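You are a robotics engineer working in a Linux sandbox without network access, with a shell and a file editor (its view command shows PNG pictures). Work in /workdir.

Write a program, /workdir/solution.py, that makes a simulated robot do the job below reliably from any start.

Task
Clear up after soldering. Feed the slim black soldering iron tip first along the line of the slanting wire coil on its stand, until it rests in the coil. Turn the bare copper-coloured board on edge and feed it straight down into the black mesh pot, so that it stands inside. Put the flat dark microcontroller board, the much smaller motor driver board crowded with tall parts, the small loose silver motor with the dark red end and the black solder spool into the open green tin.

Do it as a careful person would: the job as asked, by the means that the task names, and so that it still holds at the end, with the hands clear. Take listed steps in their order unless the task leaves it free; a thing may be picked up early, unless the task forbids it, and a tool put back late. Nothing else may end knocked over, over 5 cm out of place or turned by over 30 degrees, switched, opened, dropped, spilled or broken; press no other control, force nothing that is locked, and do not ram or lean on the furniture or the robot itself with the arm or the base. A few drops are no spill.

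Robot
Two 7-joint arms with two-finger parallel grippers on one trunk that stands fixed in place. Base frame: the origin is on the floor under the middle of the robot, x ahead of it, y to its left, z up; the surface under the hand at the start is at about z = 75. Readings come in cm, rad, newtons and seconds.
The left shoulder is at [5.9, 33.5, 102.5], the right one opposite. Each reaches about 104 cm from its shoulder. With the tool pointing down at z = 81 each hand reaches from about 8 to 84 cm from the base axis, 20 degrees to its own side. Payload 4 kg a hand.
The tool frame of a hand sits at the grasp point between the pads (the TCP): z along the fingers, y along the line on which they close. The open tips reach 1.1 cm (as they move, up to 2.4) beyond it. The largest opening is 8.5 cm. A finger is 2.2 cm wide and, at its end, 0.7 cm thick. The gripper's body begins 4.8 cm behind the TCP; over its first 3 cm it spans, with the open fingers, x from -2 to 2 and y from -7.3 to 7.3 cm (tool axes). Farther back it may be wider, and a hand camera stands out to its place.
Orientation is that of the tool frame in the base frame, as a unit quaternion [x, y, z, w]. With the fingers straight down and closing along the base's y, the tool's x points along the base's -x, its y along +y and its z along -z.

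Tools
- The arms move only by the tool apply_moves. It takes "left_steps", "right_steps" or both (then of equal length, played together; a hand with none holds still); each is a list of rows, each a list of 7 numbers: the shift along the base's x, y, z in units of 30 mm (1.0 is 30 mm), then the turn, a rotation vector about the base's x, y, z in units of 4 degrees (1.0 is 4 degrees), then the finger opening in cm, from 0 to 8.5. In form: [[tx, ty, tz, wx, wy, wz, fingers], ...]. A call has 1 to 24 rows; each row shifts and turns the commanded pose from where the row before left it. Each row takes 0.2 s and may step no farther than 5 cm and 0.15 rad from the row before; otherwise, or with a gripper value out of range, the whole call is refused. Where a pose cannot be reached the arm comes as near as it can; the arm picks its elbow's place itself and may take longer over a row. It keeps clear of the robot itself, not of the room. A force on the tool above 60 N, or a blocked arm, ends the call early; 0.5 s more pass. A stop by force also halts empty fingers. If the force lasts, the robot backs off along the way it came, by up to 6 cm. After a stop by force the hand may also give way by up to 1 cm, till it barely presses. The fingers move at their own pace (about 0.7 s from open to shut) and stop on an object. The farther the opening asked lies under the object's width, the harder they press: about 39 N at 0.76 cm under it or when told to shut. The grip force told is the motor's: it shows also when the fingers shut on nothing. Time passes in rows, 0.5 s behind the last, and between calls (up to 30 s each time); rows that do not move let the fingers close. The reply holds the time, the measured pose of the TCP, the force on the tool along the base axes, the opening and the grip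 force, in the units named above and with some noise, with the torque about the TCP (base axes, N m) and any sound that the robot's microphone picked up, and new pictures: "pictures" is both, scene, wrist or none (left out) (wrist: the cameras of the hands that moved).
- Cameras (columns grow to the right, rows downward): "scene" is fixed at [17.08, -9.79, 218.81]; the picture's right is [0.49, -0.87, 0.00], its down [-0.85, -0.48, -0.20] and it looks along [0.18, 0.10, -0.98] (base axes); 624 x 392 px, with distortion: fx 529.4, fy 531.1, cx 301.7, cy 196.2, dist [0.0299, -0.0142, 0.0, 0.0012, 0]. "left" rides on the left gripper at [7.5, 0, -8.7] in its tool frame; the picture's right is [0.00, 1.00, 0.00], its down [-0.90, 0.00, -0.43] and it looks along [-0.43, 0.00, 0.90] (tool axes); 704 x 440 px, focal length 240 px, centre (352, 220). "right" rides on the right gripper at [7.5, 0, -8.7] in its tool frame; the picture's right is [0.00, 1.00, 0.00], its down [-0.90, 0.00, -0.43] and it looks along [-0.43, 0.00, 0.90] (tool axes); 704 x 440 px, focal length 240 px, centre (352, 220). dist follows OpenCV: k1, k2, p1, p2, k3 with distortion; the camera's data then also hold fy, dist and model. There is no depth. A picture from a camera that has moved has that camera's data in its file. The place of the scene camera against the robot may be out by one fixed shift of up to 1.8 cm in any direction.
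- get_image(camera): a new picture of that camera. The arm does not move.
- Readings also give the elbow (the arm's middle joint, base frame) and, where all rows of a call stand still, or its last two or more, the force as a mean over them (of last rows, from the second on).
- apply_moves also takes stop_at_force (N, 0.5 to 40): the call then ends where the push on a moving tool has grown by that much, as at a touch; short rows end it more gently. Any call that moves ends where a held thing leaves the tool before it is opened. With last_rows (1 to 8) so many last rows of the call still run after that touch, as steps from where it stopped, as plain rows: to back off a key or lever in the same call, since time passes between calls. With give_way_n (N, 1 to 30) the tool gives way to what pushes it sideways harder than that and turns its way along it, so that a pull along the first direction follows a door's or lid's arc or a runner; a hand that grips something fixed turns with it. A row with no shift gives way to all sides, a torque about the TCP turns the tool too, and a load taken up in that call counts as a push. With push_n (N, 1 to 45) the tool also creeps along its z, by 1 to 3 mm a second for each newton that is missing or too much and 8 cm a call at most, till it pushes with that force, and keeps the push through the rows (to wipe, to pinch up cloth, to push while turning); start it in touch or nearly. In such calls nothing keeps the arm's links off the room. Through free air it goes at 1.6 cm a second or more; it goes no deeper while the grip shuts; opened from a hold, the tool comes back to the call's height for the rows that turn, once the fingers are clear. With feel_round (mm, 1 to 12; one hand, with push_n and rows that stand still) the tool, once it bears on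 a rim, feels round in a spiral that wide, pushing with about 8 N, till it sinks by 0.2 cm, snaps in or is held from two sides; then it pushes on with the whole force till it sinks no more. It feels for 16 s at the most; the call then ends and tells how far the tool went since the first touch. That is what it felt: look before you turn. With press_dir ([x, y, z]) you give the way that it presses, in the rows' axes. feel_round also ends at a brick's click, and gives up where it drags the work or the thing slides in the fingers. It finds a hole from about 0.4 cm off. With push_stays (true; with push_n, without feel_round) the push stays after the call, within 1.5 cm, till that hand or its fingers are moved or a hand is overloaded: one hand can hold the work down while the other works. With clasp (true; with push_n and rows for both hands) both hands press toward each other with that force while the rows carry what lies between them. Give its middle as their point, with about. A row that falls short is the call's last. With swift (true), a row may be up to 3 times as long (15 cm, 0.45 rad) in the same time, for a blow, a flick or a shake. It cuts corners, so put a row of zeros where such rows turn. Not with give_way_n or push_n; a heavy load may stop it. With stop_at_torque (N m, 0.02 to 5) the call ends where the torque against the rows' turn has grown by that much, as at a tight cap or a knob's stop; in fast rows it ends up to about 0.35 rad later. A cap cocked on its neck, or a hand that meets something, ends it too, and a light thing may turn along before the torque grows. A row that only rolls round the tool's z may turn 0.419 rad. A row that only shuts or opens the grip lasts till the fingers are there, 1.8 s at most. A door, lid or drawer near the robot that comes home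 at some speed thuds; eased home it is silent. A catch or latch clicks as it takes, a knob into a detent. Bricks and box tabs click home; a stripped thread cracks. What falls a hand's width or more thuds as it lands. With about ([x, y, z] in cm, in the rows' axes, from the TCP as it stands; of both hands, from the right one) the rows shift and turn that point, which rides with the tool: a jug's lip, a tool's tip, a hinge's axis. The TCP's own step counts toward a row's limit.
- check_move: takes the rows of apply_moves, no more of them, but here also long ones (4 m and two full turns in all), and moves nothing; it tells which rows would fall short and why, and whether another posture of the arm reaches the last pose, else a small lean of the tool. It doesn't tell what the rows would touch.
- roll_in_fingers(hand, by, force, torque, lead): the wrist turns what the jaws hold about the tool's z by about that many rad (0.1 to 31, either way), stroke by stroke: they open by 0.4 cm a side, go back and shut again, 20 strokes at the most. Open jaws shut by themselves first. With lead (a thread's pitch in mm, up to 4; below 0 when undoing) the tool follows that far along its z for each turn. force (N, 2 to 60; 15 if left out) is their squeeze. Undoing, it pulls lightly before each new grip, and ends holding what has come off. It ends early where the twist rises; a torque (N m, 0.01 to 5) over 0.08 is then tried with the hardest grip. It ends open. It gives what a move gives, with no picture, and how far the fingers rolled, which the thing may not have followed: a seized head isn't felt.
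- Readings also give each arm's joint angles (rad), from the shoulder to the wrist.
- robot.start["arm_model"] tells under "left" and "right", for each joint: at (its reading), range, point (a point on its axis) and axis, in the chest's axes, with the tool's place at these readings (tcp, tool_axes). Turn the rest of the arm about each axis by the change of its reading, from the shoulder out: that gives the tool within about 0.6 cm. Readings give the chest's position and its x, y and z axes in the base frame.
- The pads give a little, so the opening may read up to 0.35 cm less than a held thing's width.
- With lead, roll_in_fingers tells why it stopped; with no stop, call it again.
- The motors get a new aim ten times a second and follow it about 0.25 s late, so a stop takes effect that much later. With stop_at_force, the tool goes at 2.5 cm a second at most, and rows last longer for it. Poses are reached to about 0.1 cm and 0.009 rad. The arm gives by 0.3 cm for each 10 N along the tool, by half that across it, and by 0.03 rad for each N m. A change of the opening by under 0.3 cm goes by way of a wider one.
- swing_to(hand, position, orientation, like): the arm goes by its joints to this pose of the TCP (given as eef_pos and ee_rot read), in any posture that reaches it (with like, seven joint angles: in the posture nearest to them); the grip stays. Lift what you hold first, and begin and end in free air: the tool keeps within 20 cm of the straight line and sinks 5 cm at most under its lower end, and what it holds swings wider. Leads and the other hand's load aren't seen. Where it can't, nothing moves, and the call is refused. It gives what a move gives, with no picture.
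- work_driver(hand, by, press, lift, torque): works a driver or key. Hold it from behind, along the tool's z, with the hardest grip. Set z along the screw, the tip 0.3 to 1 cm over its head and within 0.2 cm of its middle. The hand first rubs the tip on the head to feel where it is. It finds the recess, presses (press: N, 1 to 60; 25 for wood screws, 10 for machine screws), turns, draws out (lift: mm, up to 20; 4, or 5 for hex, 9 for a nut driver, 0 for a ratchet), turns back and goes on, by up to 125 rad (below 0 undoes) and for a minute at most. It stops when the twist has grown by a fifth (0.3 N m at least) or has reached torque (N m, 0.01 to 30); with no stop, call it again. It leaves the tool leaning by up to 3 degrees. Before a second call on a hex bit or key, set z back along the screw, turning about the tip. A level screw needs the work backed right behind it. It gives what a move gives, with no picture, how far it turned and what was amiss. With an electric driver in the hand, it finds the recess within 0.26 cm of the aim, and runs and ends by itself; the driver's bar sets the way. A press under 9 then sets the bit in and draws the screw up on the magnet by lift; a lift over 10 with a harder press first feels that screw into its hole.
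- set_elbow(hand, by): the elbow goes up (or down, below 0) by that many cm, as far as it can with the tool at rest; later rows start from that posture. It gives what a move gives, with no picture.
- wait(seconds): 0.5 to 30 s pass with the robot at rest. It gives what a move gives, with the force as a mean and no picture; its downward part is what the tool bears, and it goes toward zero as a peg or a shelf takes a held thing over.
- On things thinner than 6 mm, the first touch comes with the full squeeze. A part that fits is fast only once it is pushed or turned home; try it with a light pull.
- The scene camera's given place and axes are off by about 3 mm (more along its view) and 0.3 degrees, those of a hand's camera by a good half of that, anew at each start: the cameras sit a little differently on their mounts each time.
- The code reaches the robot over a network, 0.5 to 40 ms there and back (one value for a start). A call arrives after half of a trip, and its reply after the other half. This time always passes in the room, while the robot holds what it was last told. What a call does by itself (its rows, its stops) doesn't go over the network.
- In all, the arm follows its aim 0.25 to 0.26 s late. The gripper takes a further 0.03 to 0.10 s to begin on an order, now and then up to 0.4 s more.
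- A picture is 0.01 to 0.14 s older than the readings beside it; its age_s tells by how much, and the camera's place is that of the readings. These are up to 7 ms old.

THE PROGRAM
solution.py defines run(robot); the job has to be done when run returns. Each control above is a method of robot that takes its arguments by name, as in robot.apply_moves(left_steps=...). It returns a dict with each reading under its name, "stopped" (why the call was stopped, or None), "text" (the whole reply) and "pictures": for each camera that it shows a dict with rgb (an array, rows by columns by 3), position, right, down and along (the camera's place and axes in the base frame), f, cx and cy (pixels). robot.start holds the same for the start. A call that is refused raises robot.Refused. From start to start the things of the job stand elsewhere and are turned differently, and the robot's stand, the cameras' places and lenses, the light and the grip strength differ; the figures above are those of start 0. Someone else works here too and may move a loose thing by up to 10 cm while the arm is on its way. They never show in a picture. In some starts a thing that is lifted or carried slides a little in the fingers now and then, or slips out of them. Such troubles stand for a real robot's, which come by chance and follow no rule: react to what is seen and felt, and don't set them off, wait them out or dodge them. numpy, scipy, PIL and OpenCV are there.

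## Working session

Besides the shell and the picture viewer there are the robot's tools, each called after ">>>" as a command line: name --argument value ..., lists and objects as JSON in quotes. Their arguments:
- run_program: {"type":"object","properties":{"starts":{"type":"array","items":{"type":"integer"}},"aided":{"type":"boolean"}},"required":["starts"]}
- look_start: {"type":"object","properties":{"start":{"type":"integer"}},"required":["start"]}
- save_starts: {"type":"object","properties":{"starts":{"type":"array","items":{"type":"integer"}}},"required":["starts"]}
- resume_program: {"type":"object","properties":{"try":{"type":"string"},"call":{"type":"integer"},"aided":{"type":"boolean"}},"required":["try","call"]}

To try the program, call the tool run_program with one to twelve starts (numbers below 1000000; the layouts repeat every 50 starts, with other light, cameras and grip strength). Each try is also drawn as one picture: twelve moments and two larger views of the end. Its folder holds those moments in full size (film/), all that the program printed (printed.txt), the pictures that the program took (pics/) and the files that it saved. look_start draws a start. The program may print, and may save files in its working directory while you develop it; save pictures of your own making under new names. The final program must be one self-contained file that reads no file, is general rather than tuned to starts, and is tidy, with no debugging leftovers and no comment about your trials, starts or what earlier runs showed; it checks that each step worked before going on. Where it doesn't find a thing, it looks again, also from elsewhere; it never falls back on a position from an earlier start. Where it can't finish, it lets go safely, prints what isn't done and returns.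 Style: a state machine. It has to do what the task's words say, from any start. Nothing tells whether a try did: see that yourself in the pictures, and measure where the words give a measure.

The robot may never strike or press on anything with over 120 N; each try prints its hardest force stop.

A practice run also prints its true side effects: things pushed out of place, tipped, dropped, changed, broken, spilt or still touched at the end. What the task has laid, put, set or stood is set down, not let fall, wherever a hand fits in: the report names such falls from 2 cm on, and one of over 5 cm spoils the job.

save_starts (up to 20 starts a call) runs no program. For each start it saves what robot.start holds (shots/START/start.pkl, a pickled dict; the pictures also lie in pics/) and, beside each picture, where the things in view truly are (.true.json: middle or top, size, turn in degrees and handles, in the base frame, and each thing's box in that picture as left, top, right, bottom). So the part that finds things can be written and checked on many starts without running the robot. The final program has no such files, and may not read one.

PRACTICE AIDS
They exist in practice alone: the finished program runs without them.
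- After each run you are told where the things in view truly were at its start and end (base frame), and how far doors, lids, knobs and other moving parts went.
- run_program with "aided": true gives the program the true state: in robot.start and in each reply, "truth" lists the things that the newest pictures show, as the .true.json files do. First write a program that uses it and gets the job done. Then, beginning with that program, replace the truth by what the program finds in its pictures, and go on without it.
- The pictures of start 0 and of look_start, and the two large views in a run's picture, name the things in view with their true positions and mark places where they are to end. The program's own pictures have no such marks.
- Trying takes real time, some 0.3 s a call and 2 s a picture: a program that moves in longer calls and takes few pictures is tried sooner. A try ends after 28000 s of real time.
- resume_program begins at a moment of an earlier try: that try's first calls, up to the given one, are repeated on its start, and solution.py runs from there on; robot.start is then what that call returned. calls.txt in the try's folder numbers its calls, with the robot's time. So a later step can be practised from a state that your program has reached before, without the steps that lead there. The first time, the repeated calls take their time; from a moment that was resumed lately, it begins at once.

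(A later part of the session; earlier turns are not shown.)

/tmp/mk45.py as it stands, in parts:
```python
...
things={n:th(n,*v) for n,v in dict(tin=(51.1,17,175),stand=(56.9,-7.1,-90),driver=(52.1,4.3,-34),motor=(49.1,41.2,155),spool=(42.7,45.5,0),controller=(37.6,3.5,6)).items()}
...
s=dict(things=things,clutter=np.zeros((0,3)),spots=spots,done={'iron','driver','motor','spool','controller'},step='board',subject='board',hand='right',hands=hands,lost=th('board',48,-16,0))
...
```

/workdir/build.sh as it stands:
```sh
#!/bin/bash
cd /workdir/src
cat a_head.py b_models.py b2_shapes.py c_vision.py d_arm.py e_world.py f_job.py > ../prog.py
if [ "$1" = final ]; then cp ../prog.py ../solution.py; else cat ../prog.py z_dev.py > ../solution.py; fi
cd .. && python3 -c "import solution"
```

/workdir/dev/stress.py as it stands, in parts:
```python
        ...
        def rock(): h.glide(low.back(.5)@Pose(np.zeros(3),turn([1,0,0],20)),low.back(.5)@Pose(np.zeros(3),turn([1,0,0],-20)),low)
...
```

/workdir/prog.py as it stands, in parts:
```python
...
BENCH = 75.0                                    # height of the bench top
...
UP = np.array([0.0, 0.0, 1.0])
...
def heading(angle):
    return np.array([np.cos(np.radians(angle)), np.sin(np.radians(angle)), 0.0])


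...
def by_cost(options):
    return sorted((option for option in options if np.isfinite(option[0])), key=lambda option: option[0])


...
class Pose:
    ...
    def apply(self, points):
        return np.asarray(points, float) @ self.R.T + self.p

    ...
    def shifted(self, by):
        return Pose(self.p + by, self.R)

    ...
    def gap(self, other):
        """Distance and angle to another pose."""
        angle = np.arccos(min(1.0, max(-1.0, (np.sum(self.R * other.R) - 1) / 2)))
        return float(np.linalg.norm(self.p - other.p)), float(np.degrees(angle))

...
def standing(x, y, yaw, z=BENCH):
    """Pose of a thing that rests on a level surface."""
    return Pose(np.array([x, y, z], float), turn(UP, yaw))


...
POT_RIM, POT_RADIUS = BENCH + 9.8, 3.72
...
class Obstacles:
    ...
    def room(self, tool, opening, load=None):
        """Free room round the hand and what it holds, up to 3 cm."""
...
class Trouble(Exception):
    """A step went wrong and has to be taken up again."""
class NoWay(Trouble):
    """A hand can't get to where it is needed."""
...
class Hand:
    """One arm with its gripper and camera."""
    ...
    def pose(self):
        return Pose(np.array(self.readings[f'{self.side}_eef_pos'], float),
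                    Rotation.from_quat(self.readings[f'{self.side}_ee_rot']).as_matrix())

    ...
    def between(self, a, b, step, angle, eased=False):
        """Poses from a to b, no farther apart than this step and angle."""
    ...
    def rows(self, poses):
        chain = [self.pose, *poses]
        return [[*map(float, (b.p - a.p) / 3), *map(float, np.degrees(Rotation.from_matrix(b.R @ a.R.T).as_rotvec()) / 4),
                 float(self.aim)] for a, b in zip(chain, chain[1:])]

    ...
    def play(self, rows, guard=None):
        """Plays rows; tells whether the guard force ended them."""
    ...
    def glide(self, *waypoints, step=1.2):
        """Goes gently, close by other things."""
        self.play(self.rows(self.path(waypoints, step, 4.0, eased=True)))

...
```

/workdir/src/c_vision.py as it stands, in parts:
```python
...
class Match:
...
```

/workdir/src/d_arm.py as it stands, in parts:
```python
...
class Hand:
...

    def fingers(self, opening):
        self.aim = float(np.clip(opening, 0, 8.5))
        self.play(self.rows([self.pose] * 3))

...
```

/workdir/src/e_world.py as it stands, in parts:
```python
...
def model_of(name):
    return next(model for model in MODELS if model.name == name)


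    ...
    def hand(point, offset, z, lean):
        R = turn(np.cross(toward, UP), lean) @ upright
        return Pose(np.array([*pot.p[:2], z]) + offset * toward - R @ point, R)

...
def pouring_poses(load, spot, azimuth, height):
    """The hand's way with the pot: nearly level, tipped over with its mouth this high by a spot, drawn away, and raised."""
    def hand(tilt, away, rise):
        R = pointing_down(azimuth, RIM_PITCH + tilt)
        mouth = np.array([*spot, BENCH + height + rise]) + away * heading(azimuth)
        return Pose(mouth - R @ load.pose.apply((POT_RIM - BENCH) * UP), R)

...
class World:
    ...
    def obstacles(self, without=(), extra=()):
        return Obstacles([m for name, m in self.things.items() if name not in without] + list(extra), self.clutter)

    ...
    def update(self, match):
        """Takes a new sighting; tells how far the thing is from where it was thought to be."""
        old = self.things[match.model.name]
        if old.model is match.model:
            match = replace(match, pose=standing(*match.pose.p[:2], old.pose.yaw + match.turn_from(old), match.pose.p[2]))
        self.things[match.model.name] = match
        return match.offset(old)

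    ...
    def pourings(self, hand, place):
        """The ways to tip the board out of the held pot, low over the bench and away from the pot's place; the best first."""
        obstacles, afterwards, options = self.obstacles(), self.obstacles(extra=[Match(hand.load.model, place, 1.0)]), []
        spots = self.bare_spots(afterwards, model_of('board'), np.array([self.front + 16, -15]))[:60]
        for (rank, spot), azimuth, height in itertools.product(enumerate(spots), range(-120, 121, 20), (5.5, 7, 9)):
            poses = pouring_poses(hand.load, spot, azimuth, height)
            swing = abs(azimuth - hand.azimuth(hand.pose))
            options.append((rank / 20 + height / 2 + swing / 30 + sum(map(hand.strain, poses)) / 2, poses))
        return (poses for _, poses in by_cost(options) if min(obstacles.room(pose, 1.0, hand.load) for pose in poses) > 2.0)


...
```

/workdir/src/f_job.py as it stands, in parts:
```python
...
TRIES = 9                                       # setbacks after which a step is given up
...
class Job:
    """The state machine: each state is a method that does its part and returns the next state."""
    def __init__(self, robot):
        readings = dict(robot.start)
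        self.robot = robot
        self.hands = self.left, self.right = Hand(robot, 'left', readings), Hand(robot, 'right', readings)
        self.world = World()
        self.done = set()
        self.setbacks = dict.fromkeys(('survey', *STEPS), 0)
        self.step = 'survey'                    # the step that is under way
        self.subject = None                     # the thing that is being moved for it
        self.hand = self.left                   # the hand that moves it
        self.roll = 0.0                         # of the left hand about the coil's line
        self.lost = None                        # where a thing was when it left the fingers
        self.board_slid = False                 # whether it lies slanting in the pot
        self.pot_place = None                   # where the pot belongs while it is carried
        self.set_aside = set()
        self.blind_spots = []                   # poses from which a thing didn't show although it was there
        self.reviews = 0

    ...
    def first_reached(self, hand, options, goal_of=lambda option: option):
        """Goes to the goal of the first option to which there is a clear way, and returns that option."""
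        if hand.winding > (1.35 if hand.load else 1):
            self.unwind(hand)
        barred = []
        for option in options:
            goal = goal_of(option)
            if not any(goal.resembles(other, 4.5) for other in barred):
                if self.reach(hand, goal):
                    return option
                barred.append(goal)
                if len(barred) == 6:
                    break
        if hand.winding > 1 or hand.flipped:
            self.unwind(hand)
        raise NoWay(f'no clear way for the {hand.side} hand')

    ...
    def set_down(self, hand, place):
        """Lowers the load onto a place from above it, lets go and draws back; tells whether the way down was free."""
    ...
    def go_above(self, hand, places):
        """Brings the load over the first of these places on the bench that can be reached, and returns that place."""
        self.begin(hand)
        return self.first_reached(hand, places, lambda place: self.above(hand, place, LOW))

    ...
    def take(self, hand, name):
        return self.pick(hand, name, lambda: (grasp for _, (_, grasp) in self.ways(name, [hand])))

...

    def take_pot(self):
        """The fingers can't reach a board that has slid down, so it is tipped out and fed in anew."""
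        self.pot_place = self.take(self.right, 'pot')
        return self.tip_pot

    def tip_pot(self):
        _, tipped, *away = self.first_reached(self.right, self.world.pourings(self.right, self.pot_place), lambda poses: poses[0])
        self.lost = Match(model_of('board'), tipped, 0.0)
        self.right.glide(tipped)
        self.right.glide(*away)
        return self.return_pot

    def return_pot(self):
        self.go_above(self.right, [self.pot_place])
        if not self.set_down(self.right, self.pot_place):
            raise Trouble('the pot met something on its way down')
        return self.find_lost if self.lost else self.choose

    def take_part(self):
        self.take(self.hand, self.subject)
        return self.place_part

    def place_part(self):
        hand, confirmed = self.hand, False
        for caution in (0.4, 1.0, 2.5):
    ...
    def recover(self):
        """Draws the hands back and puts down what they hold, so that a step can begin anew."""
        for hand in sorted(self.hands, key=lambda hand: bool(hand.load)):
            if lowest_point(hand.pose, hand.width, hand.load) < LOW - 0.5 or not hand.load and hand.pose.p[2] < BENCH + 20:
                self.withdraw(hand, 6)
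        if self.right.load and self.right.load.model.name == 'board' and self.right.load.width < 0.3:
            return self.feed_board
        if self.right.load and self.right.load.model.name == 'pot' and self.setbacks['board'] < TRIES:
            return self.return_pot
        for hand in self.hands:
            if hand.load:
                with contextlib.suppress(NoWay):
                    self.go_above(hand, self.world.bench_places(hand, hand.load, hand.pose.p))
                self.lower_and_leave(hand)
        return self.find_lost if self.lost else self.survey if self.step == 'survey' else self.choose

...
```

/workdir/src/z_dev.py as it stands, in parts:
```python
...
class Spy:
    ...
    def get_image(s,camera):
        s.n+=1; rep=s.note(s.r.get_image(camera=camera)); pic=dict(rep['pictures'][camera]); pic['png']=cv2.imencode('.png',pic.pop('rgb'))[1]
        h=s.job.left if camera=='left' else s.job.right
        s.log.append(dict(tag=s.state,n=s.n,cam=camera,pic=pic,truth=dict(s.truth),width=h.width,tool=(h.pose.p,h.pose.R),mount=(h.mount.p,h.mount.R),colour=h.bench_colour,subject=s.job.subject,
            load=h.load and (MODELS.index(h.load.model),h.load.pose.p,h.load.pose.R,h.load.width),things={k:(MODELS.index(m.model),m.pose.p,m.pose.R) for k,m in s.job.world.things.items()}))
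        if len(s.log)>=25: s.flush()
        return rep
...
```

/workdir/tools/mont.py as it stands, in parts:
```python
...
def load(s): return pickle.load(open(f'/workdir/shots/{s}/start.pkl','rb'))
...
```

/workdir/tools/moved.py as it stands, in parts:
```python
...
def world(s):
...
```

>>> resume_program --try "057_start45" --call 340

```text
start 45: the program ran to its end; ended at 500 s after 14 calls; force stops 0; side effects: pen pot tipped; pen pot was pushed out of place; pen pot is still touched; picture: runs/064_start45/film.png
truly, at the start (base frame, cm): cordless soldering iron middle [38.8, -8.8, 75.6], turned -90.0 degrees; iron stand coil top [57.0, -6.0, 76.2], turned -90.0 degrees; copper perfboard middle [46.1, -21.4, 75.1], turned 4.0 degrees; pen pot top [41.7, -50.6, 75.4], turned -126.0 degrees; microcontroller board middle [37.6, 3.5, 75.7], turned 6.0 degrees; battery tin top [51.1, 17.0, 75.4], turned 175.0 degrees; motor driver board middle [52.1, 4.3, 76.4], turned -34.0 degrees; small brushed motor middle [49.1, 41.2, 76.2], turned 155.0 degrees; solder spool middle [42.7, 45.5, 76.7], turned 164.0 degrees; iron stand middle [57.0, -8.0, 78.2], turned -90.0 degrees; battery tin middle [51.1, 17.0, 77.5], turned 175.0 degrees; data cable middle [67.6, -16.2, 75.3]; usb plug middle [72.3, -11.2, 75.4], turned 17.0 degrees
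truly, at the end (base frame, cm): cordless soldering iron middle [56.9, -8.9, 81.1], turned 17.0 degrees; iron stand coil top [56.9, -5.1, 76.2], turned -90.0 degrees; copper perfboard middle [43.0, -17.9, 75.1], turned -29.0 degrees; pen pot top [51.4, 7.9, 152.9], turned 52.0 degrees; microcontroller board middle [37.6, 3.5, 75.7], turned 6.0 degrees; battery tin top [51.1, 17.0, 75.4], turned 175.0 degrees; motor driver board middle [52.1, 4.3, 76.4], turned -34.0 degrees; small brushed motor middle [49.1, 41.2, 76.2], turned 155.0 degrees; solder spool middle [42.7, 45.5, 76.7], turned 164.0 degrees; pen pot middle [50.5, 5.5, 149.3], turned 52.0 degrees; anticlockwise propeller middle [63.9, 58.5, 98.0], turned -90.0 degrees; front left motor middle [63.9, 58.5, 94.8], turned to 0.0 degrees (shut 0.0, open 360.0); battery tin middle [51.1, 17.0, 77.5], turned 175.0 degrees
truly, parts that move: iron power switch slides from 0 (shut) to 6 (open) mm: 0 at the start, 0 to 0 on the way, 0 at the end; front left motor turns from 0 (shut) to 360 (open) degrees: 0 at the start, 0 to 0 on the way, 0 at the end
```

```bash
cd /workdir; cp dev/prog_058.py solution.py; cat runs/064_start45/log.txt | cut -c1-320 | head -20
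```

```text
   [340] WRIST right [-0.6  0.9 -1.2  2.1 -1.7 -0.4  2.7]
[-0.67  0.95 -2.05  1.59 -2.16 -1.34  2.98] 495.4
REFUSED in place it found no way there; nothing moved
REFUSED perch it found no way there; nothing moved
straight [-0.57  1.07 -2.2   1.59 -1.75 -0.38  2.71] [ 52.57   0.65 145.02]
REFUSED in place it found no way there; nothing moved
REFUSED perch it found no way there; nothing moved
   [343] check right hand would fall short: row 3, 4 (row 3: joint 6, 7 at its end (1 is at the shoulder); short by 12.3 cm and 0.401 rad; another posture of the arm reaches the last po
   [344] check right hand would fall short: row 3, 4, 5 (row 3: joint 6, 7 at its end (1 is at the shoulder); short by 12.3 cm and 0.401 rad; another posture of the arm reaches the last
   [345] check right hand would fall short: row 3, 4, 5 (row 3: joint 6, 7 at its end (1 is at the shoulder); short by 14.0 cm and 0.489 rad; another posture of the arm reaches the last
   [346] check right hand would fall short: row 4, 5 (row 4: joint 6, 7 at its end (1 is at the shoulder); short by 15.5 cm and 0.506 rad; another posture of the arm reaches the last po
   [347] check right hand would fall short: row 4, 5 (row 4: joint 6, 7 at its end (1 is at the shoulder); short by 12.2 cm and 0.401 rad; another posture of the arm reaches the last po
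   [348] check right hand would fall short: row 4, 5 (row 4: joint 6, 7 at its end (1 is at the shoulder); short by 19.4 cm and 0.628 rad; another posture of the arm reaches the last po
   [349] check right hand would fall short: row 3, 4, 5 (row 3: joint 6, 7 at its end (1 is at the shoulder); short by 4.9 cm and 0.175 rad; another posture of the arm reaches the last 
   [350] check right hand would fall short: row 4, 5 (row 4: joint 6, 7 at its end (1 is at the shoulder); short by 15.6 cm and 0.506 rad; another posture of the arm reaches the last po
route False
```

```bash
cd /workdir; cat > /tmp/e93.py <<'EOF'
from tools.ed import *
sub('e_world.py', '''        """The ways to tip the board out of the held pot, low over the bench and away from the pot's place; the best first."""''',
 '''        """The ways to tip the board out of the held pot, away from the pot's place, as (spot, poses), the best first."""''')
sub('e_world.py', '''sum(map(hand.strain, poses)) / 2, poses))
        return (poses for _, poses in by_cost(options) if min(obstacles.room(pose, 1.0, hand.load) for pose in poses) > 2.0)''',
 '''sum(map(hand.strain, poses)) / 2, (spot, poses)))
        return (way for _, way in by_cost(options) if min(obstacles.room(pose, 1.0, hand.load) for pose in way[1]) > 2.0)''')
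between('f_job.py', '    def take_pot(self):', '    def take_part(self):', '''    def take_pot(self):
        """The fingers can't reach a board that has slid down, so it is tipped out and fed in anew."""
        place = self.take(self.right, 'pot')
        if self.pot_place:                      # it had to be put down on its way back
            return self.return_pot
        self.pot_place = place
        return self.tip_pot

    def tip_pot(self):
        ways = self.world.pourings(self.right, self.pot_place)
        spot, (_, tipped, *away) = self.first_reached(self.right, ways, lambda way: way[1][0])
        self.world.things['board'] = Match(model_of('board'), standing(*spot, 0), 0.0)
        self.right.glide(tipped)
        self.right.glide(*away)
        return self.return_pot

    def return_pot(self):
        self.go_above(self.right, [self.pot_place])
        if not self.set_down(self.right, self.pot_place):
            raise Trouble('the pot met something on its way down')
        self.pot_place, self.lost = None, self.world.things.pop('board', None)
        return self.find_lost if self.lost else self.choose

''')
sub('f_job.py', '''        if self.right.load and self.right.load.model.name == 'pot' and self.setbacks['board'] < TRIES:
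''', '''        if self.right.load and self.right.load.model.name == 'pot' and not self.right.flipped and self.setbacks['board'] < TRIES:
''')
sub('f_job.py', '''        self.lost = None
        self.set_aside.discard(name)
''', '''        if name == 'pot':                       # no picture tells how it is turned
            self.pot_place = standing(*self.pot_place.p[:2], self.pot_place.yaw - self.lost.pose.yaw)
        self.lost = None
        self.set_aside.discard(name)
''')
sub('f_job.py', "# where the pot belongs while it is carried", "# where the pot belongs while it is away")
EOF
python3 -c "exec(open('/tmp/e93.py').read())"; grep -n "def take_pot\|def take_part" src/f_job.py; grep -n "\.round\b\|period" src/c_vision.py src/e_world.py src/f_job.py | grep -v "np.round" | cut -c1-190; sed -n '/def seek(/,/def iron_rests/p' src/f_job.py | head -75
cat > /tmp/x45.py <<'EOF'
def probe(j):
    h=j.right
    def tell(tag):
        r=h.robot.r.get_image(camera='right')
        print(tag,np.round(h.readings['right_joint angles'],2),h.readings['right_elbow'],h.readings['clock'],[(t.get('centre'),t.get('tilt')) for t in r.get('truth') or [] if t['name'] in ('pen pot','copper perfboard') and 'centre' in t])
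    mouth=(h.pose@h.load.pose).apply((POT_RIM-BENCH)*UP); az=60
    level,tipped,away,up=pouring_poses(h.load,mouth[:2]-3*heading(az)[:2],az,mouth[2]-BENCH); print(mouth,tipped.gap(h.pose))
    h.glide(level); tell('level')
    h.readings.update(h.robot.r.set_elbow(hand='right',by=40)); tell('elbow')
    h.glide(tipped); tell('tipped')
    for nm,d in (('side',2.5*tipped.R[:,1]),('side',4*tipped.R[:,1]),('up',4*UP)):
        h.play(h.rows([tipped.shifted(d),tipped]*3)); tell(nm)
    h.glide(away,up); tell('away')
    raise SystemExit
Job.probe=probe
EOF
python3 /tmp/mk45.py 224 probe 241 /tmp/x45.py
```

```text
667:    def take_pot(self):
690:    def take_part(self):
src/c_vision.py:156:        return wrap(self.pose.yaw - other.pose.yaw, self.model.period) if self.model.period else 0.0
src/c_vision.py:240:        for about in np.arange(0, model.period, 180) if thorough else ():
src/c_vision.py:255:        steps = max(1, int(np.radians(model.period) * model.radius / 0.6))
src/c_vision.py:257:        for yaw in np.arange(steps) * model.period / steps:
src/e_world.py:352:            for yaw in range(0, 360, 15 if load.model.round else 45):
    def seek(self, name, around, hand):
        """Looks for a thing that isn't where it was: round that place, then over the whole bench."""
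        x, y = np.clip(around[0], 48, 62), np.clip(around[1] * hand.sign, -4, 42) * hand.sign
        self.begin(hand)
        views = self.scan(hand, [(x - 4, y - 8, 116, 12), (x - 4, y + 8, 116, 12), (x + 2, y, 117, 20)])
        area = (*np.maximum(around[:2] - 25, WORK_AREA[:2]), *np.minimum(around[:2] + 25, WORK_AREA[2:]))
        if not self.verify(name, self.world.candidates(name, Evidence(views, area, 6), 4), hand if hand.load else None):
            self.seek_everywhere(name)

    def seek_everywhere(self, name):
        if any(hand.load for hand in self.hands):
            raise Trouble(f'the {name} is not where it was')
        evidence = Evidence(sum(self.scan_bench().values(), []), WORK_AREA, 6)
        if not self.verify(name, self.world.candidates(name, evidence, 4)):
            self.setbacks[self.step] += 2
            raise Trouble(f'the {name} is not to be found')

    def sighted(self, name, views):
        """Finds a thing again in new pictures; tells how far it is from where it was thought to be, or None."""
        known = self.world.things[name]
        for radius in (2.5, 14):
            match = self.world.spot(name, views, known.pose.p, radius)
            if match and match.odds >= (0.85 if match.model is known.model and match.pose.gap(known.pose)[0] < 0.5 else 1):
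                return self.world.update(match)
        return None

    def follow(self, hand, name, views):
        """Like sighted, but looks from elsewhere if the thing doesn't show in these pictures."""
        moved = self.sighted(name, views) if views else None
        if moved is None:
            self.withdraw(hand, 4)
            moved = self.sighted(name, self.inspect(hand, self.world.things[name],
                                                    hand.azimuth(hand.pose) * 0.6 + np.array([-30, 30])))
        if moved is None:
            self.seek(name, self.world.things[name].pose.p, hand)
            self.begin(hand)
        return np.inf if moved is None else moved

    def stays(self, hand, name):
        """Whether a thing is still where it was. If it doesn't seem so from here, it is looked at from elsewhere."""
        things = self.world.things
        here, view, known = hand.pose, hand.look(), things[name]
        moved = self.sighted(name, [view]) if unit(view.pose.p - known.pose.p)[2] > 0.67 else None
        if moved is not None and moved < 0.8:
            return True
        if things[name].pose.gap(known.pose)[0] < 2.0:
            things[name] = known
            if any(here.resembles(pose, 7) for pose in self.blind_spots):
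                return True
        self.follow(hand, name, [])
        if things[name].offset(known) < 0.8:
            self.blind_spots.append(here)
        return False

    def locate(self, hand, name, azimuths=()):
        """Looks closely at a thing until it is found where it was expected."""
        for _ in range(4):
            if self.follow(hand, name, self.inspect(hand, self.world.things[name], azimuths)) < 1.5:
                return
        raise Trouble(f'the {name} is not to be pinned down')

    def in_place(self, name, view):
        """Whether a thing still shows where it was, if only in part."""
        match = self.world.things[name]
        again = refined(match, [view], 12, stiffness=0.4)
        turned = np.radians(wrap(again.pose.yaw - match.pose.yaw)) * match.model.radius
        return again.sure and np.hypot(again.pose.gap(match.pose)[0], turned) < 0.55

    def coil_shift(self, view):
        """How far the coil stands from where it is thought to be, or None if it doesn't show there."""
        coil, board = coil_pose(self.world.things['stand'].pose, 1.69, -2.42, 0), self.world.things.get('board')
        if board and view.pose.local(board.pose.p)[2] > 6:                  # its copper would pass for the coil's brass
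            view.hide(view.past_fingers, board.pose.apply(corners(bounds(board.model))), 4)
        sight = Sight(view, coil.p)
        shift, score = sight.shift(COIL_MARKS, sight.facing(coil))
load [ 6.7  -3.61  8.27]
```

>>> resume_program --try "057_start45" --call 224 --aided true

```text
start 45: the program ran to its end; ended at 332 s after 14 calls; force stops 0; side effects: pen pot tipped; pen pot was pushed out of place; pen pot is still touched; picture: runs/065_start45/film.png
truly, at the start (base frame, cm): cordless soldering iron middle [38.8, -8.8, 75.6], turned -90.0 degrees; iron stand coil top [57.0, -6.0, 76.2], turned -90.0 degrees; copper perfboard middle [46.1, -21.4, 75.1], turned 4.0 degrees; pen pot top [41.7, -50.6, 75.4], turned -126.0 degrees; microcontroller board middle [37.6, 3.5, 75.7], turned 6.0 degrees; battery tin top [51.1, 17.0, 75.4], turned 175.0 degrees; motor driver board middle [52.1, 4.3, 76.4], turned -34.0 degrees; small brushed motor middle [49.1, 41.2, 76.2], turned 155.0 degrees; solder spool middle [42.7, 45.5, 76.7], turned 164.0 degrees; iron stand middle [57.0, -8.0, 78.2], turned -90.0 degrees; battery tin middle [51.1, 17.0, 77.5], turned 175.0 degrees; data cable middle [67.6, -16.2, 75.3]; usb plug middle [72.3, -11.2, 75.4], turned 17.0 degrees
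truly, at the end (base frame, cm): cordless soldering iron middle [56.9, -8.9, 81.1], turned 17.0 degrees; iron stand coil top [56.9, -5.1, 76.2], turned -90.0 degrees; copper perfboard middle [44.7, -15.9, 75.1], turned -34.0 degrees; pen pot top [50.7, -1.7, 83.0], turned -93.0 degrees; microcontroller board middle [37.6, 3.5, 75.7], turned 6.0 degrees; battery tin top [51.1, 17.0, 75.4], turned 175.0 degrees; motor driver board middle [52.1, 4.3, 76.4], turned -34.0 degrees; small brushed motor middle [49.1, 41.2, 76.2], turned 155.0 degrees; solder spool middle [42.7, 45.5, 76.7], turned 164.0 degrees; iron power switch middle [56.1, -10.9, 83.2], slid to 0.0 (shut 0.0, open 0.6); pen pot middle [49.0, -5.8, 84.0], turned -93.0 degrees; iron stand middle [56.9, -7.1, 78.2], turned -90.0 degrees; data cable middle [67.6, -16.2, 75.3]; usb plug middle [72.3, -11.2, 75.4], turned 17.0 degrees; anticlockwise propeller middle [63.9, 58.5, 98.0], turned -90.0 degrees; battery tin middle [51.1, 17.0, 77.5], turned 175.0 degrees
truly, parts that move: iron power switch slides from 0 (shut) to 6 (open) mm: 0 at the start, 0 to 0 on the way, 0 at the end; front left motor turns from 0 (shut) to 360 (open) degrees: 0 at the start, 0 to 0 on the way, 0 at the end
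```

```bash
cd /workdir; cp dev/prog_058.py solution.py; cat runs/065_start45/log.txt | cut -c1-260 | head -30
```

```text
[ 45.43065965 -13.4954117   80.34488065] (0.01609112038232985, 0.24771145482388787)
   [225] HELD pot off [ 0.23 -0.31 -0.06] -1.1 w 0.6 z 83.2
level [-0.52  0.64 -0.79  2.18 -0.45  0.11  1.41] [27.1, -45.81, 136.52] 313.5 [([47.4, -11.3, 82.1], 22), ([47.6, -9.1, 84.2], 79)]
elbow [-0.25  0.53 -0.4   2.19 -1.27  0.32  2.18] [26.08, -38.82, 139.12] 316.1 [([47.4, -11.3, 82.1], 22), ([47.6, -9.1, 84.2], 79)]
   TRUTH copper perfboard [47.4, -11.3, 82.1] -> [48.0, -10.2, 80.2] -37.0 36
tipped [-1.18  1.82 -1.12  2.26  0.05 -0.15  1.98] [20.6, -71.23, 92.53] 321.6 [([48.0, -10.3, 80.2], 36), ([47.3, -9.7, 83.1], 120)]
   TRUTH copper perfboard [48.0, -10.2, 80.2] -> [46.8, -12.6, 78.9] -35.0 35
side [-1.18  1.82 -1.12  2.26  0.08 -0.13  1.96] [20.74, -71.18, 92.88] 323.4 [([46.6, -13.0, 78.6], 36), ([47.1, -9.9, 83.2], 120)]
   TRUTH copper perfboard [46.8, -12.6, 78.9] -> [44.7, -15.9, 75.1] -34.0 0
   [228] HELD pot off [-0.14 -0.63 -0.22] 0 w 0.6 z 85.7
side [-1.17  1.83 -1.12  2.27  0.03 -0.16  2.  ] [21.14, -70.84, 92.11] 325.3 [([44.7, -15.9, 75.1], 0), ([46.9, -9.5, 83.0], 119)]
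up [-1.18  1.82 -1.12  2.26  0.08 -0.14  1.95] [20.28, -71.1, 92.32] 327.1 [([44.7, -15.9, 75.1], 0), ([46.9, -9.9, 82.9], 119)]
   [230] HELD pot off [-0.08 -0.66 -0.17] -3.1 w 0.6 z 83.1
away [-0.34  0.63 -0.67  2.11 -0.7   0.14  1.58] [28.75, -41.85, 136.37] 332.1 [([44.7, -15.9, 75.1], 0), ([49.0, -5.8, 84.0], 77)]
```

```bash
cd /workdir; cat > /tmp/e94.py <<'EOF'
from tools.ed import *
sub('d_arm.py', '''    def fingers(self, opening):
''', '''    def rock(self):
        """Shakes the load a little from side to side."""
        here = self.pose
        self.play(self.rows([here.shifted(side * here.R[:, 1]) for side in (*(1.5, -1.5) * 6, 0)]))

    def fingers(self, opening):
''')
sub('f_job.py', '''        self.right.glide(tipped)
''', '''        self.right.glide(tipped)
        self.right.rock()
''')
sub('f_job.py', "if hand.winding > 1 or hand.flipped:", "if hand.winding > 1 or hand.flipped and not hand.load:")
EOF
python3 -c "exec(open('/tmp/e94.py').read())"; cat > /tmp/x45.py <<'EOF'
_r2=restore
def restore(j,s):
    _r2(j,s); j.lost=None; j.world.things['board']=Match(model_of('board'),standing(44,-16,0),0.0); j.setbacks['board']=3
EOF
python3 /tmp/mk45.py 340 return_pot 367 /tmp/x45.py
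```

```text
load [ 7.37 -3.68  7.55]
```

>>> resume_program --try "057_start45" --call 340 --aided true

```text
start 45: the program ran to its end; ended at 664 s after 169 calls; force stops 0; side effects: pen pot tipped; pen pot was pushed out of place; picture: runs/066_start45/film.png
truly, at the start (base frame, cm): cordless soldering iron middle [38.8, -8.8, 75.6], turned -90.0 degrees; iron stand coil top [57.0, -6.0, 76.2], turned -90.0 degrees; copper perfboard middle [46.1, -21.4, 75.1], turned 4.0 degrees; pen pot top [41.7, -50.6, 75.4], turned -126.0 degrees; microcontroller board middle [37.6, 3.5, 75.7], turned 6.0 degrees; battery tin top [51.1, 17.0, 75.4], turned 175.0 degrees; motor driver board middle [52.1, 4.3, 76.4], turned -34.0 degrees; small brushed motor middle [49.1, 41.2, 76.2], turned 155.0 degrees; solder spool middle [42.7, 45.5, 76.7], turned 164.0 degrees; iron stand middle [57.0, -8.0, 78.2], turned -90.0 degrees; battery tin middle [51.1, 17.0, 77.5], turned 175.0 degrees; data cable middle [67.6, -16.2, 75.3]; usb plug middle [72.3, -11.2, 75.4], turned 17.0 degrees
truly, at the end (base frame, cm): cordless soldering iron middle [56.9, -8.9, 81.1], turned 17.0 degrees; iron stand coil top [56.9, -5.1, 76.2], turned -90.0 degrees; copper perfboard middle [43.0, -17.9, 75.1], turned -29.0 degrees; pen pot top [56.4, -22.7, 79.0], turned 111.0 degrees; microcontroller board middle [37.6, 3.5, 75.7], turned 6.0 degrees; battery tin top [51.1, 17.0, 75.4], turned 175.0 degrees; motor driver board middle [52.1, 4.3, 76.4], turned -34.0 degrees; small brushed motor middle [49.1, 41.2, 76.2], turned 155.0 degrees; solder spool middle [42.7, 45.5, 76.7], turned 164.0 degrees; anticlockwise propeller middle [63.9, 58.5, 98.0], turned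 -90.0 degrees; front left motor middle [63.9, 58.5, 94.8], turned to 0.0 degrees (shut 0.0, open 360.0); pen pot middle [60.6, -21.1, 79.2], turned 111.0 degrees; battery tin middle [51.1, 17.0, 77.5], turned 175.0 degrees; earphone splitter middle [66.6, 32.4, 75.3], turned 165.0 degrees; iron power switch middle [56.1, -10.9, 83.2], slid to 0.0 (shut 0.0, open 0.6); bench brush middle [70.0, -46.0, 76.4], turned -80.0 degrees
truly, parts that move: iron power switch slides from 0 (shut) to 6 (open) mm: 0 at the start, 0 to 0 on the way, 0 at the end; front left motor turns from 0 (shut) to 360 (open) degrees: 0 at the start, 0 to 0 on the way, 0 at the end; transmitter power switch slides from 0 (shut) to 8 (open) mm: 0 at the start, 0 to 0 on the way, 0 at the end; roll trim slider slides from -8 (shut) to 8 (open) mm: -0 at the start, -0 to -0 on the way, -0 at the end; bind button slides from 0 (shut) to 2 (open) mm: -0 at the start, -0 to -0 on the way, -0 at the end; front right motor turns from 0 (shut) to 360 (open) degrees: -0 at the start, -0 to -0 on the way, -0 at the end; pitch stick turns from 0 (shut) to 24 (open) degrees: 0 at the start, 0 to 0 on the way, 0 at the end; roll gimbal turns from 0 (shut) to 24 (open) degrees: -0 at the start, -0 to -0 on the way, -0 at the end
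setbacks {'board': 11} done 5 cpu 8
```

```bash
cd /workdir; cp dev/prog_058.py solution.py; grep -c "check right" runs/066_start45/log.txt; grep -v "check right" runs/066_start45/log.txt | cut -c1-170 | head -100
```

```text
8
   [340] WRIST right [-0.6  0.9 -1.2  2.1 -1.7 -0.4  2.7]
[340] return_pot board/board t=491.9 cpu=0
board: no clear way for the right hand
[348] recover board/board t=491.9 cpu=1
   [349] HELD pot off [-0.59 -0.17  0.4 ] -0.3 w 0.64 z 88.7
   [352] HELD pot off [ 2.81 -6.28  4.5 ] 86.8 w 0.0 z 79.5
   [352] 505.8 right stopped in row 20 (right hand): the held thing left the tool p[51.47, -25.34, 89.99] F[-0.9, 0.6, -0.6] w0.0
board: the pot left the fingers
[353] recover board/board t=506.9 cpu=2
[354] find_lost board/board t=508.7 cpu=2
   [357] WRIST right [ 0.1  0.2 -0.   1.3  0.   1.6 -0.1]
   [357] SWING clock: 530.4
left_eef_pos: [39.99, 42.06, 105.98]
left_ee_rot: [1.0, -0.001, 0.0, 0.001]
left_contac [0.077, 0.232, -0.009, 1.288, 0.002, 1.618, -0.087]
   [378] Q left [-1.8 -0.8 -1.7  1.2 -0.8  1.5 -0.1] [50.92, 0.52, 105.77]
   [384] Q left [-2.2 -0.5 -1.6  1.6 -0.6  1.3  0.6] [50.7, 32.51, 105.68]
   [388] Q left [-2.9 -0.5 -1.9  1.5 -0.7  1.4  1.1] [50.93, 53.03, 105.74]
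   [392] Q left [-2.5 -0.6 -1.8  1.4 -0.8  1.3  0.7] [60.47, 38.01, 108.05]
   [396] Q left [-2.1 -0.7 -1.7  1.3 -0.8  1.3  0.3] [60.48, 15.89, 108.03]
   [402] SWING clock: 570.3
left_eef_pos: [46.98, 5.0, 113.98]
left_ee_rot: [1.0, 0.0, 0.0, 0.002]
left_contact_for [0.539, 0.461, -0.108, 0.962, 0.045, 1.719, -0.63]
board: the pot is not to be found
[437] recover board/board t=599.2 cpu=5
board: the pot is not to be found
[507] recover board/board t=658.4 cpu=7
[507] review board/board t=658.4 cpu=7
[507] finish board/board t=658.4 cpu=7
Not done: board
END copper perfboard [43.0, -17.9, 75.1] -29.0 0
END cordless soldering iron [56.9, -8.9, 81.1] 17.0 38
```

```bash
cd /workdir; cat runs/066_start45/calls.txt | sed -n '340,354p' | tr '\n' '|'; python3 - <<'EOF'
import pickle,numpy as np
for n,h,q,p,r in pickle.load(open('/workdir/runs/066_start45/qs.pkl','rb')):
    if h=='right' and n<355: print(n,np.round(q,2),p,r)
EOF
cat >> /tmp/x45.py <<'EOF'
    j.world.free_spots=j.world.free_spots[j.world.free_spots[:,1]<-29]
EOF
python3 /tmp/mk45.py 340 return_pot 367 /tmp/x45.py
```

```text
340 491.9 s apply_moves|341 492.9 s check_move|342 493.0 s check_move|343 493.0 s check_move|344 493.1 s check_move|345 493.1 s check_move|346 493.2 s check_move|347 493.2 s check_move|348 493.3 s check_move|349 495.0 s apply_moves|350 495.8 s check_move|351 501.1 s apply_moves|352 505.8 s apply_moves|353 506.9 s apply_moves|354 508.7 s apply_moves|340 [-0.6   0.92 -1.18  2.11 -1.74 -0.38  2.72] [50.43, -12.44, 85.88] [0.826, 0.476, 0.264, -0.148]
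349 [-0.8   0.94 -1.45  2.12 -1.93 -0.57  2.9 ] [48.65, -15.5, 90.67] [0.826, 0.475, 0.263, -0.149]
351 [-1.    1.17 -1.51  1.82 -2.48 -0.98  2.35] [48.22, -25.08, 90.76] [0.942, -0.099, -0.025, -0.319]
352 [-0.84  1.24 -1.35  1.47 -2.73 -1.26  1.51] [51.47, -25.34, 89.99] [0.744, -0.547, -0.308, -0.228]
353 [-0.84  1.24 -1.35  1.47 -2.73 -1.26  1.51] [51.51, -25.36, 89.97] [0.743, -0.548, -0.308, -0.229]
354 [-0.86  1.21 -1.39  1.34 -2.76 -1.42  1.54] [52.72, -29.38, 94.22] [0.743, -0.548, -0.308, -0.229]
load [ 7.37 -3.68  7.55]
```

>>> resume_program --try "057_start45" --call 340 --aided true

```text
start 45: the program ran to its end; ended at 677 s after 194 calls; force stops 0; side effects: pen pot tipped; pen pot was pushed out of place; picture: runs/067_start45/film.png
truly, at the start (base frame, cm): cordless soldering iron middle [38.8, -8.8, 75.6], turned -90.0 degrees; iron stand coil top [57.0, -6.0, 76.2], turned -90.0 degrees; copper perfboard middle [46.1, -21.4, 75.1], turned 4.0 degrees; pen pot top [41.7, -50.6, 75.4], turned -126.0 degrees; microcontroller board middle [37.6, 3.5, 75.7], turned 6.0 degrees; battery tin top [51.1, 17.0, 75.4], turned 175.0 degrees; motor driver board middle [52.1, 4.3, 76.4], turned -34.0 degrees; small brushed motor middle [49.1, 41.2, 76.2], turned 155.0 degrees; solder spool middle [42.7, 45.5, 76.7], turned 164.0 degrees; iron stand middle [57.0, -8.0, 78.2], turned -90.0 degrees; battery tin middle [51.1, 17.0, 77.5], turned 175.0 degrees; data cable middle [67.6, -16.2, 75.3]; usb plug middle [72.3, -11.2, 75.4], turned 17.0 degrees
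truly, at the end (base frame, cm): cordless soldering iron middle [56.9, -8.9, 81.1], turned 17.0 degrees; iron stand coil top [56.9, -5.1, 76.2], turned -90.0 degrees; copper perfboard middle [43.0, -17.9, 75.1], turned -29.0 degrees; pen pot top [60.8, -19.1, 79.4], turned 96.0 degrees; microcontroller board middle [37.6, 3.5, 75.7], turned 6.0 degrees; battery tin top [51.1, 17.0, 75.4], turned 175.0 degrees; motor driver board middle [52.1, 4.3, 76.4], turned -34.0 degrees; small brushed motor middle [49.1, 41.2, 76.2], turned 155.0 degrees; solder spool middle [42.7, 45.5, 76.7], turned 164.0 degrees; anticlockwise propeller middle [63.9, 58.5, 98.0], turned -90.0 degrees; front left motor middle [63.9, 58.5, 94.8], turned to 0.0 degrees (shut 0.0, open 360.0); battery tin middle [51.1, 17.0, 77.5], turned 175.0 degrees; iron power switch middle [56.1, -10.9, 83.2], slid to 0.0 (shut 0.0, open 0.6); earphone splitter middle [66.6, 32.4, 75.3], turned 165.0 degrees; bench brush middle [70.0, -46.0, 76.4], turned -80.0 degrees; pen pot middle [65.2, -18.5, 79.2], turned 96.0 degrees
truly, parts that move: iron power switch slides from 0 (shut) to 6 (open) mm: 0 at the start, 0 to 0 on the way, 0 at the end; front left motor turns from 0 (shut) to 360 (open) degrees: 0 at the start, 0 to 0 on the way, 0 at the end; transmitter power switch slides from 0 (shut) to 8 (open) mm: 0 at the start, 0 to 0 on the way, 0 at the end; roll gimbal turns from 0 (shut) to 24 (open) degrees: -0 at the start, -0 to -0 on the way, -0 at the end; front right motor turns from 0 (shut) to 360 (open) degrees: -0 at the start, -0 to -0 on the way, -0 at the end; yaw trim slider slides from -8 (shut) to 8 (open) mm: -0 at the start, -0 to -0 on the way, -0 at the end; roll trim slider slides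 from -8 (shut) to 8 (open) mm: -0 at the start, -0 to -0 on the way, -0 at the end; pitch stick turns from 0 (shut) to 24 (open) degrees: 0 at the start, 0 to 0 on the way, 0 at the end
setbacks {'board': 11} done 5 cpu 8
```

```bash
cd /workdir; cp dev/prog_058.py solution.py; grep -c "check right" runs/067_start45/log.txt; grep -v "check right" runs/067_start45/log.txt | cut -c1-150 | head -100
```

```text
16
   [340] WRIST right [-0.6  0.9 -1.2  2.1 -1.7 -0.4  2.7]
[340] return_pot board/board t=491.9 cpu=0
board: no clear way for the right hand
[348] recover board/board t=491.9 cpu=1
   [349] HELD pot off [-0.51 -0.09  0.39] -0.2 w 0.64 z 88.8
   [359] HELD pot off [11.57 -4.82  8.1 ] 0 w 0.0 z 83.7
   [360] HELD pot off [12.52 -5.28  8.92] 0 w 0.0 z 83.7
   [360] 502.4 right stopped in row 3 (right hand): the held thing left the tool; p[47.11, -27.13, 90.02] F[-0.2, 0.4, -0.5] w0.0
board: the pot left the fingers
[360] recover board/board t=502.4 cpu=2
[361] find_lost board/board t=504.4 cpu=2
   [374] WRIST right [ 0.2  0.3 -0.   1.2  0.   1.6 -0.2]
   [374] SWING clock: 525.1
left_eef_pos: [39.99, 42.06, 105.98]
left_ee_rot: [1.0, -0.001, 0.0, 0.001]
left_contac [0.25, 0.262, -0.002, 1.25, 0.0, 1.627, -0.248]
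   [380] spot r3 v2 pot#2 0.13 seen 0.99 [ 68.33 -16.72  75.  ] 1 err [3.13 1.78] 0.2
   [386] spot r3 v2 pot#2 0.17 seen 0.98 [ 66.53 -17.93  75.  ] -1 err [1.33 0.57] -0.5
   [400] Q left [-1.8 -0.8 -1.7  1.2 -0.8  1.5 -0.1] [50.68, 0.4, 105.95]
   [406] Q left [-2.2 -0.5 -1.7  1.6 -0.6  1.3  0.6] [51.01, 32.42, 105.71]
   [410] Q left [-2.9 -0.5 -1.9  1.5 -0.7  1.4  1.1] [50.97, 52.86, 105.7]
   [414] Q left [-2.5 -0.6 -1.8  1.4 -0.8  1.2  0.7] [60.19, 38.11, 108.19]
   [418] Q left [-2.1 -0.7 -1.7  1.3 -0.8  1.3  0.2] [60.47, 15.93, 108.33]
   [424] SWING clock: 575.9
left_eef_pos: [46.97, 5.13, 113.94]
left_ee_rot: [1.0, -0.002, -0.002, 0.002]
left_cont [0.534, 0.459, -0.112, 0.965, 0.045, 1.721, -0.623]
board: the pot is not to be found
[459] recover board/board t=603.6 cpu=5
   [508] Q right [-1.9 -0.7 -1.8  1.2 -0.7  1.4 -0.1] [50.89, -0.49, 105.73]
   [514] Q right [-2.2 -0.4 -1.8  1.6 -0.5  1.2  0.5] [50.84, -32.47, 105.96]
   [516] Q right [-2.6 -0.4 -1.9  1.6 -0.6  1.2  0.8] [51.01, -43.59, 105.7]
   [526] Q right [-2.1 -0.6 -1.9  1.3 -0.7  1.2  0.2] [60.39, -15.91, 108.37]
board: the pot is not to be found
[529] recover board/board t=663.6 cpu=8
[529] review board/board t=663.6 cpu=8
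[529] finish board/board t=663.6 cpu=8
   [532] SWING clock: 673.9
left_eef_pos: [40.08, 41.89, 106.01]
left_ee_rot: [1.0, -0.003, 0.003, 0.0]
left_contac [0.55, 0.461, -0.089, 0.96, 0.042, 1.723, -0.625]
Not done: board
END copper perfboard [43.0, -17.9, 75.1] -29.0 0
END cordless soldering iron [56.9, -8.9, 81.1] 17.0 38
```

```bash
cd /workdir; cat > /tmp/x45.py <<'EOF'
def probe(j):
    h=j.right; j.lost=None; j.setbacks['board']=1
    mouth=(h.pose@h.load.pose).apply((POT_RIM-BENCH)*UP); az=60; spot=mouth[:2]-3*heading(az)[:2]
    level,tipped,away,up=pouring_poses(h.load,spot,az,mouth[2]-BENCH)
    j.world.things['board']=Match(model_of('board'),standing(*spot,0),0.0)
    h.rock(); h.glide(away,up)
    Hand.flipped=property(lambda s: bool(s.load) and j.setbacks['board']==2)
    raise NoWay('forced')
Job.probe=probe
_f=Hand.fate_of_load
def fate(s):
    if s.load.model.name=='pot': print('POT SLIP'); raise SystemExit
    return _f(s)
Hand.fate_of_load=fate
def stop(j): raise SystemExit
Job.take_board=stop
EOF
python3 /tmp/mk45.py 224 probe 241 /tmp/x45.py
```

```text
load [ 6.7  -3.61  8.27]
```

>>> resume_program --try "057_start45" --call 224 --aided true

```text
start 45: the program ran to its end; ended at 469 s after 78 calls; force stops 0; side effects: none; picture: runs/068_start45/film.png
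truly, at the start (base frame, cm): cordless soldering iron middle [38.8, -8.8, 75.6], turned -90.0 degrees; iron stand coil top [57.0, -6.0, 76.2], turned -90.0 degrees; copper perfboard middle [46.1, -21.4, 75.1], turned 4.0 degrees; pen pot top [41.7, -50.6, 75.4], turned -126.0 degrees; microcontroller board middle [37.6, 3.5, 75.7], turned 6.0 degrees; battery tin top [51.1, 17.0, 75.4], turned 175.0 degrees; motor driver board middle [52.1, 4.3, 76.4], turned -34.0 degrees; small brushed motor middle [49.1, 41.2, 76.2], turned 155.0 degrees; solder spool middle [42.7, 45.5, 76.7], turned 164.0 degrees; iron stand middle [57.0, -8.0, 78.2], turned -90.0 degrees; battery tin middle [51.1, 17.0, 77.5], turned 175.0 degrees; data cable middle [67.6, -16.2, 75.3]; usb plug middle [72.3, -11.2, 75.4], turned 17.0 degrees
truly, at the end (base frame, cm): cordless soldering iron middle [56.9, -8.9, 81.1], turned 17.0 degrees; iron stand coil top [56.9, -5.1, 76.2], turned -90.0 degrees; copper perfboard middle [45.5, -18.8, 75.1], turned -29.0 degrees; pen pot top [41.7, -50.6, 75.4], turned -118.0 degrees; microcontroller board middle [37.6, 3.5, 75.7], turned 6.0 degrees; battery tin top [51.1, 17.0, 75.4], turned 175.0 degrees; motor driver board middle [52.1, 4.3, 76.4], turned -34.0 degrees; small brushed motor middle [49.1, 41.2, 76.2], turned 155.0 degrees; solder spool middle [42.7, 45.5, 76.7], turned 164.0 degrees; iron stand middle [56.9, -7.1, 78.2], turned -90.0 degrees; data cable middle [67.6, -16.2, 75.3]; pen pot middle [41.7, -50.6, 79.9], turned -118.0 degrees; anticlockwise propeller middle [63.9, 58.5, 98.0], turned -90.0 degrees; front left motor middle [63.9, 58.5, 94.8], turned to 0.0 degrees (shut 0.0, open 360.0); usb plug middle [72.3, -11.2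, 75.4], turned 17.0 degrees; bench brush middle [70.0, -46.0, 76.4], turned -80.0 degrees
truly, parts that move: iron power switch slides from 0 (shut) to 6 (open) mm: 0 at the start, 0 to 0 on the way, 0 at the end; front left motor turns from 0 (shut) to 360 (open) degrees: 0 at the start, 0 to 0 on the way, 0 at the end; sprung minus contact slides from 0 (shut) to 5 (open) mm: -0 at the start, -0 to -0 on the way, -0 at the end; kitchen scale tare button slides from 0 (shut) to 2 (open) mm: -0 at the start, -0 to -0 on the way, -0 at the end
```

```bash
cd /workdir; cp dev/prog_058.py solution.py; grep -c "check right" runs/068_start45/log.txt; grep -v "check right" runs/068_start45/log.txt | cut -c1-150 | head -70
```

```text
0
   TRUTH copper perfboard [47.9, -10.3, 80.3] -> [45.5, -18.8, 75.1] -29.0 0
   [225] HELD pot off [-0.08 -0.58 -0.19] 0 w 0.6 z 85.7
   [226] HELD pot off [-0.13 -0.65  0.01] -5.2 w 0.51 z 83.0
board: forced
[226] recover board/board t=317.6 cpu=0
   [229] HELD pot off [-0.04 -0.25  0.53] -2.0 w 0.43 z 84.5
   [230] HELD pot off [-0.02 -0.12  0.5 ] 7.0 w 0.43 z 78.9
   [231] 332.5 right stopped in row 13 (right hand): the force on the tool change p[52.81, -26.05, 86.35] F[0.3, 0.4, -0.2] w0.43
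   TRUTH pen pot [56.0, -23.5, 80.3] -> [55.7, -23.4, 79.9] 122.0 0
   [232] fingers right 1.63 w1.62 g0.1 F[-1.1, 0.3, -0.6] p[ 52.82 -26.16  86.38] z[-0.21  0.68 -0.71] az-73
[233] find_lost board/board t=336.8 cpu=1
   [246] spot r3 v2 pot#2 0.59 seen 0.99 [ 55.77 -23.22  75.  ] -0 err [0.07 0.18] -0.5
[246] take_pot board/board t=353.7 cpu=1
   [249] spot r2.5 v1 None
   [249] spot r14 v1 pot#2 0.18 seen 0.46 [ 52.98 -13.13  75.  ] 2 err [-2.72 10.27] -0.2
   [256] spot r2.5 v2 pot#2 0.57 seen 0.99 [ 55.84 -23.35  75.  ] 1 err [0.14 0.05] 0.5
   [259] spot r2.5 v1 None
   [259] spot r14 v1 pot#2 0.17 seen 0.46 [ 53.03 -13.07  75.  ] 4 err [-2.67 10.33] -0.4
   [262] spot r2.5 v1 None
   [262] spot r14 v1 None
   [269] fingers right -0.65 w0.6 g25.1 F[0.7, 0.0, -0.2] p[ 52.03 -23.54  85.66] z[ 0.18 -0.69 -0.7 ] az105
   [270] HELD pot off [-0.1  -0.06  0.02] 1.0 w 0.6 z 79.0
[270] return_pot board/board t=385.0 cpu=2
   [277] 438.4 right stopped in row 8 (right hand): the force on the tool changed p[43.79, -53.81, 85.65] F[0.0, -0.5, 0.3] w0.6
   [278] fingers right 1.20 w1.23 g0.0 F[0.6, 0.2, -0.3] p[ 43.78 -53.81  85.64] z[ 0.5   0.51 -0.7 ] az-135
[279] find_lost board/board t=442.3 cpu=46
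   [289] spot r2.5 v3 pot#2 0.59 seen 0.99 [ 41.81 -50.36  75.  ] -2 err [0.11 0.24] -0.3
   [289] spot r10 v3 board#1 0.05 seen 0.97 [ 32.61 -45.61  75.  ] -0 err [-12.89 -26.81] 28.9
   [289] lean False False
   [302] spot r3 v2 board#1 0.98 seen 0.99 [ 45.55 -18.74  75.  ] 151 err [0.05 0.06] -0.4
[302] take_board board/board t=468.7 cpu=48
```

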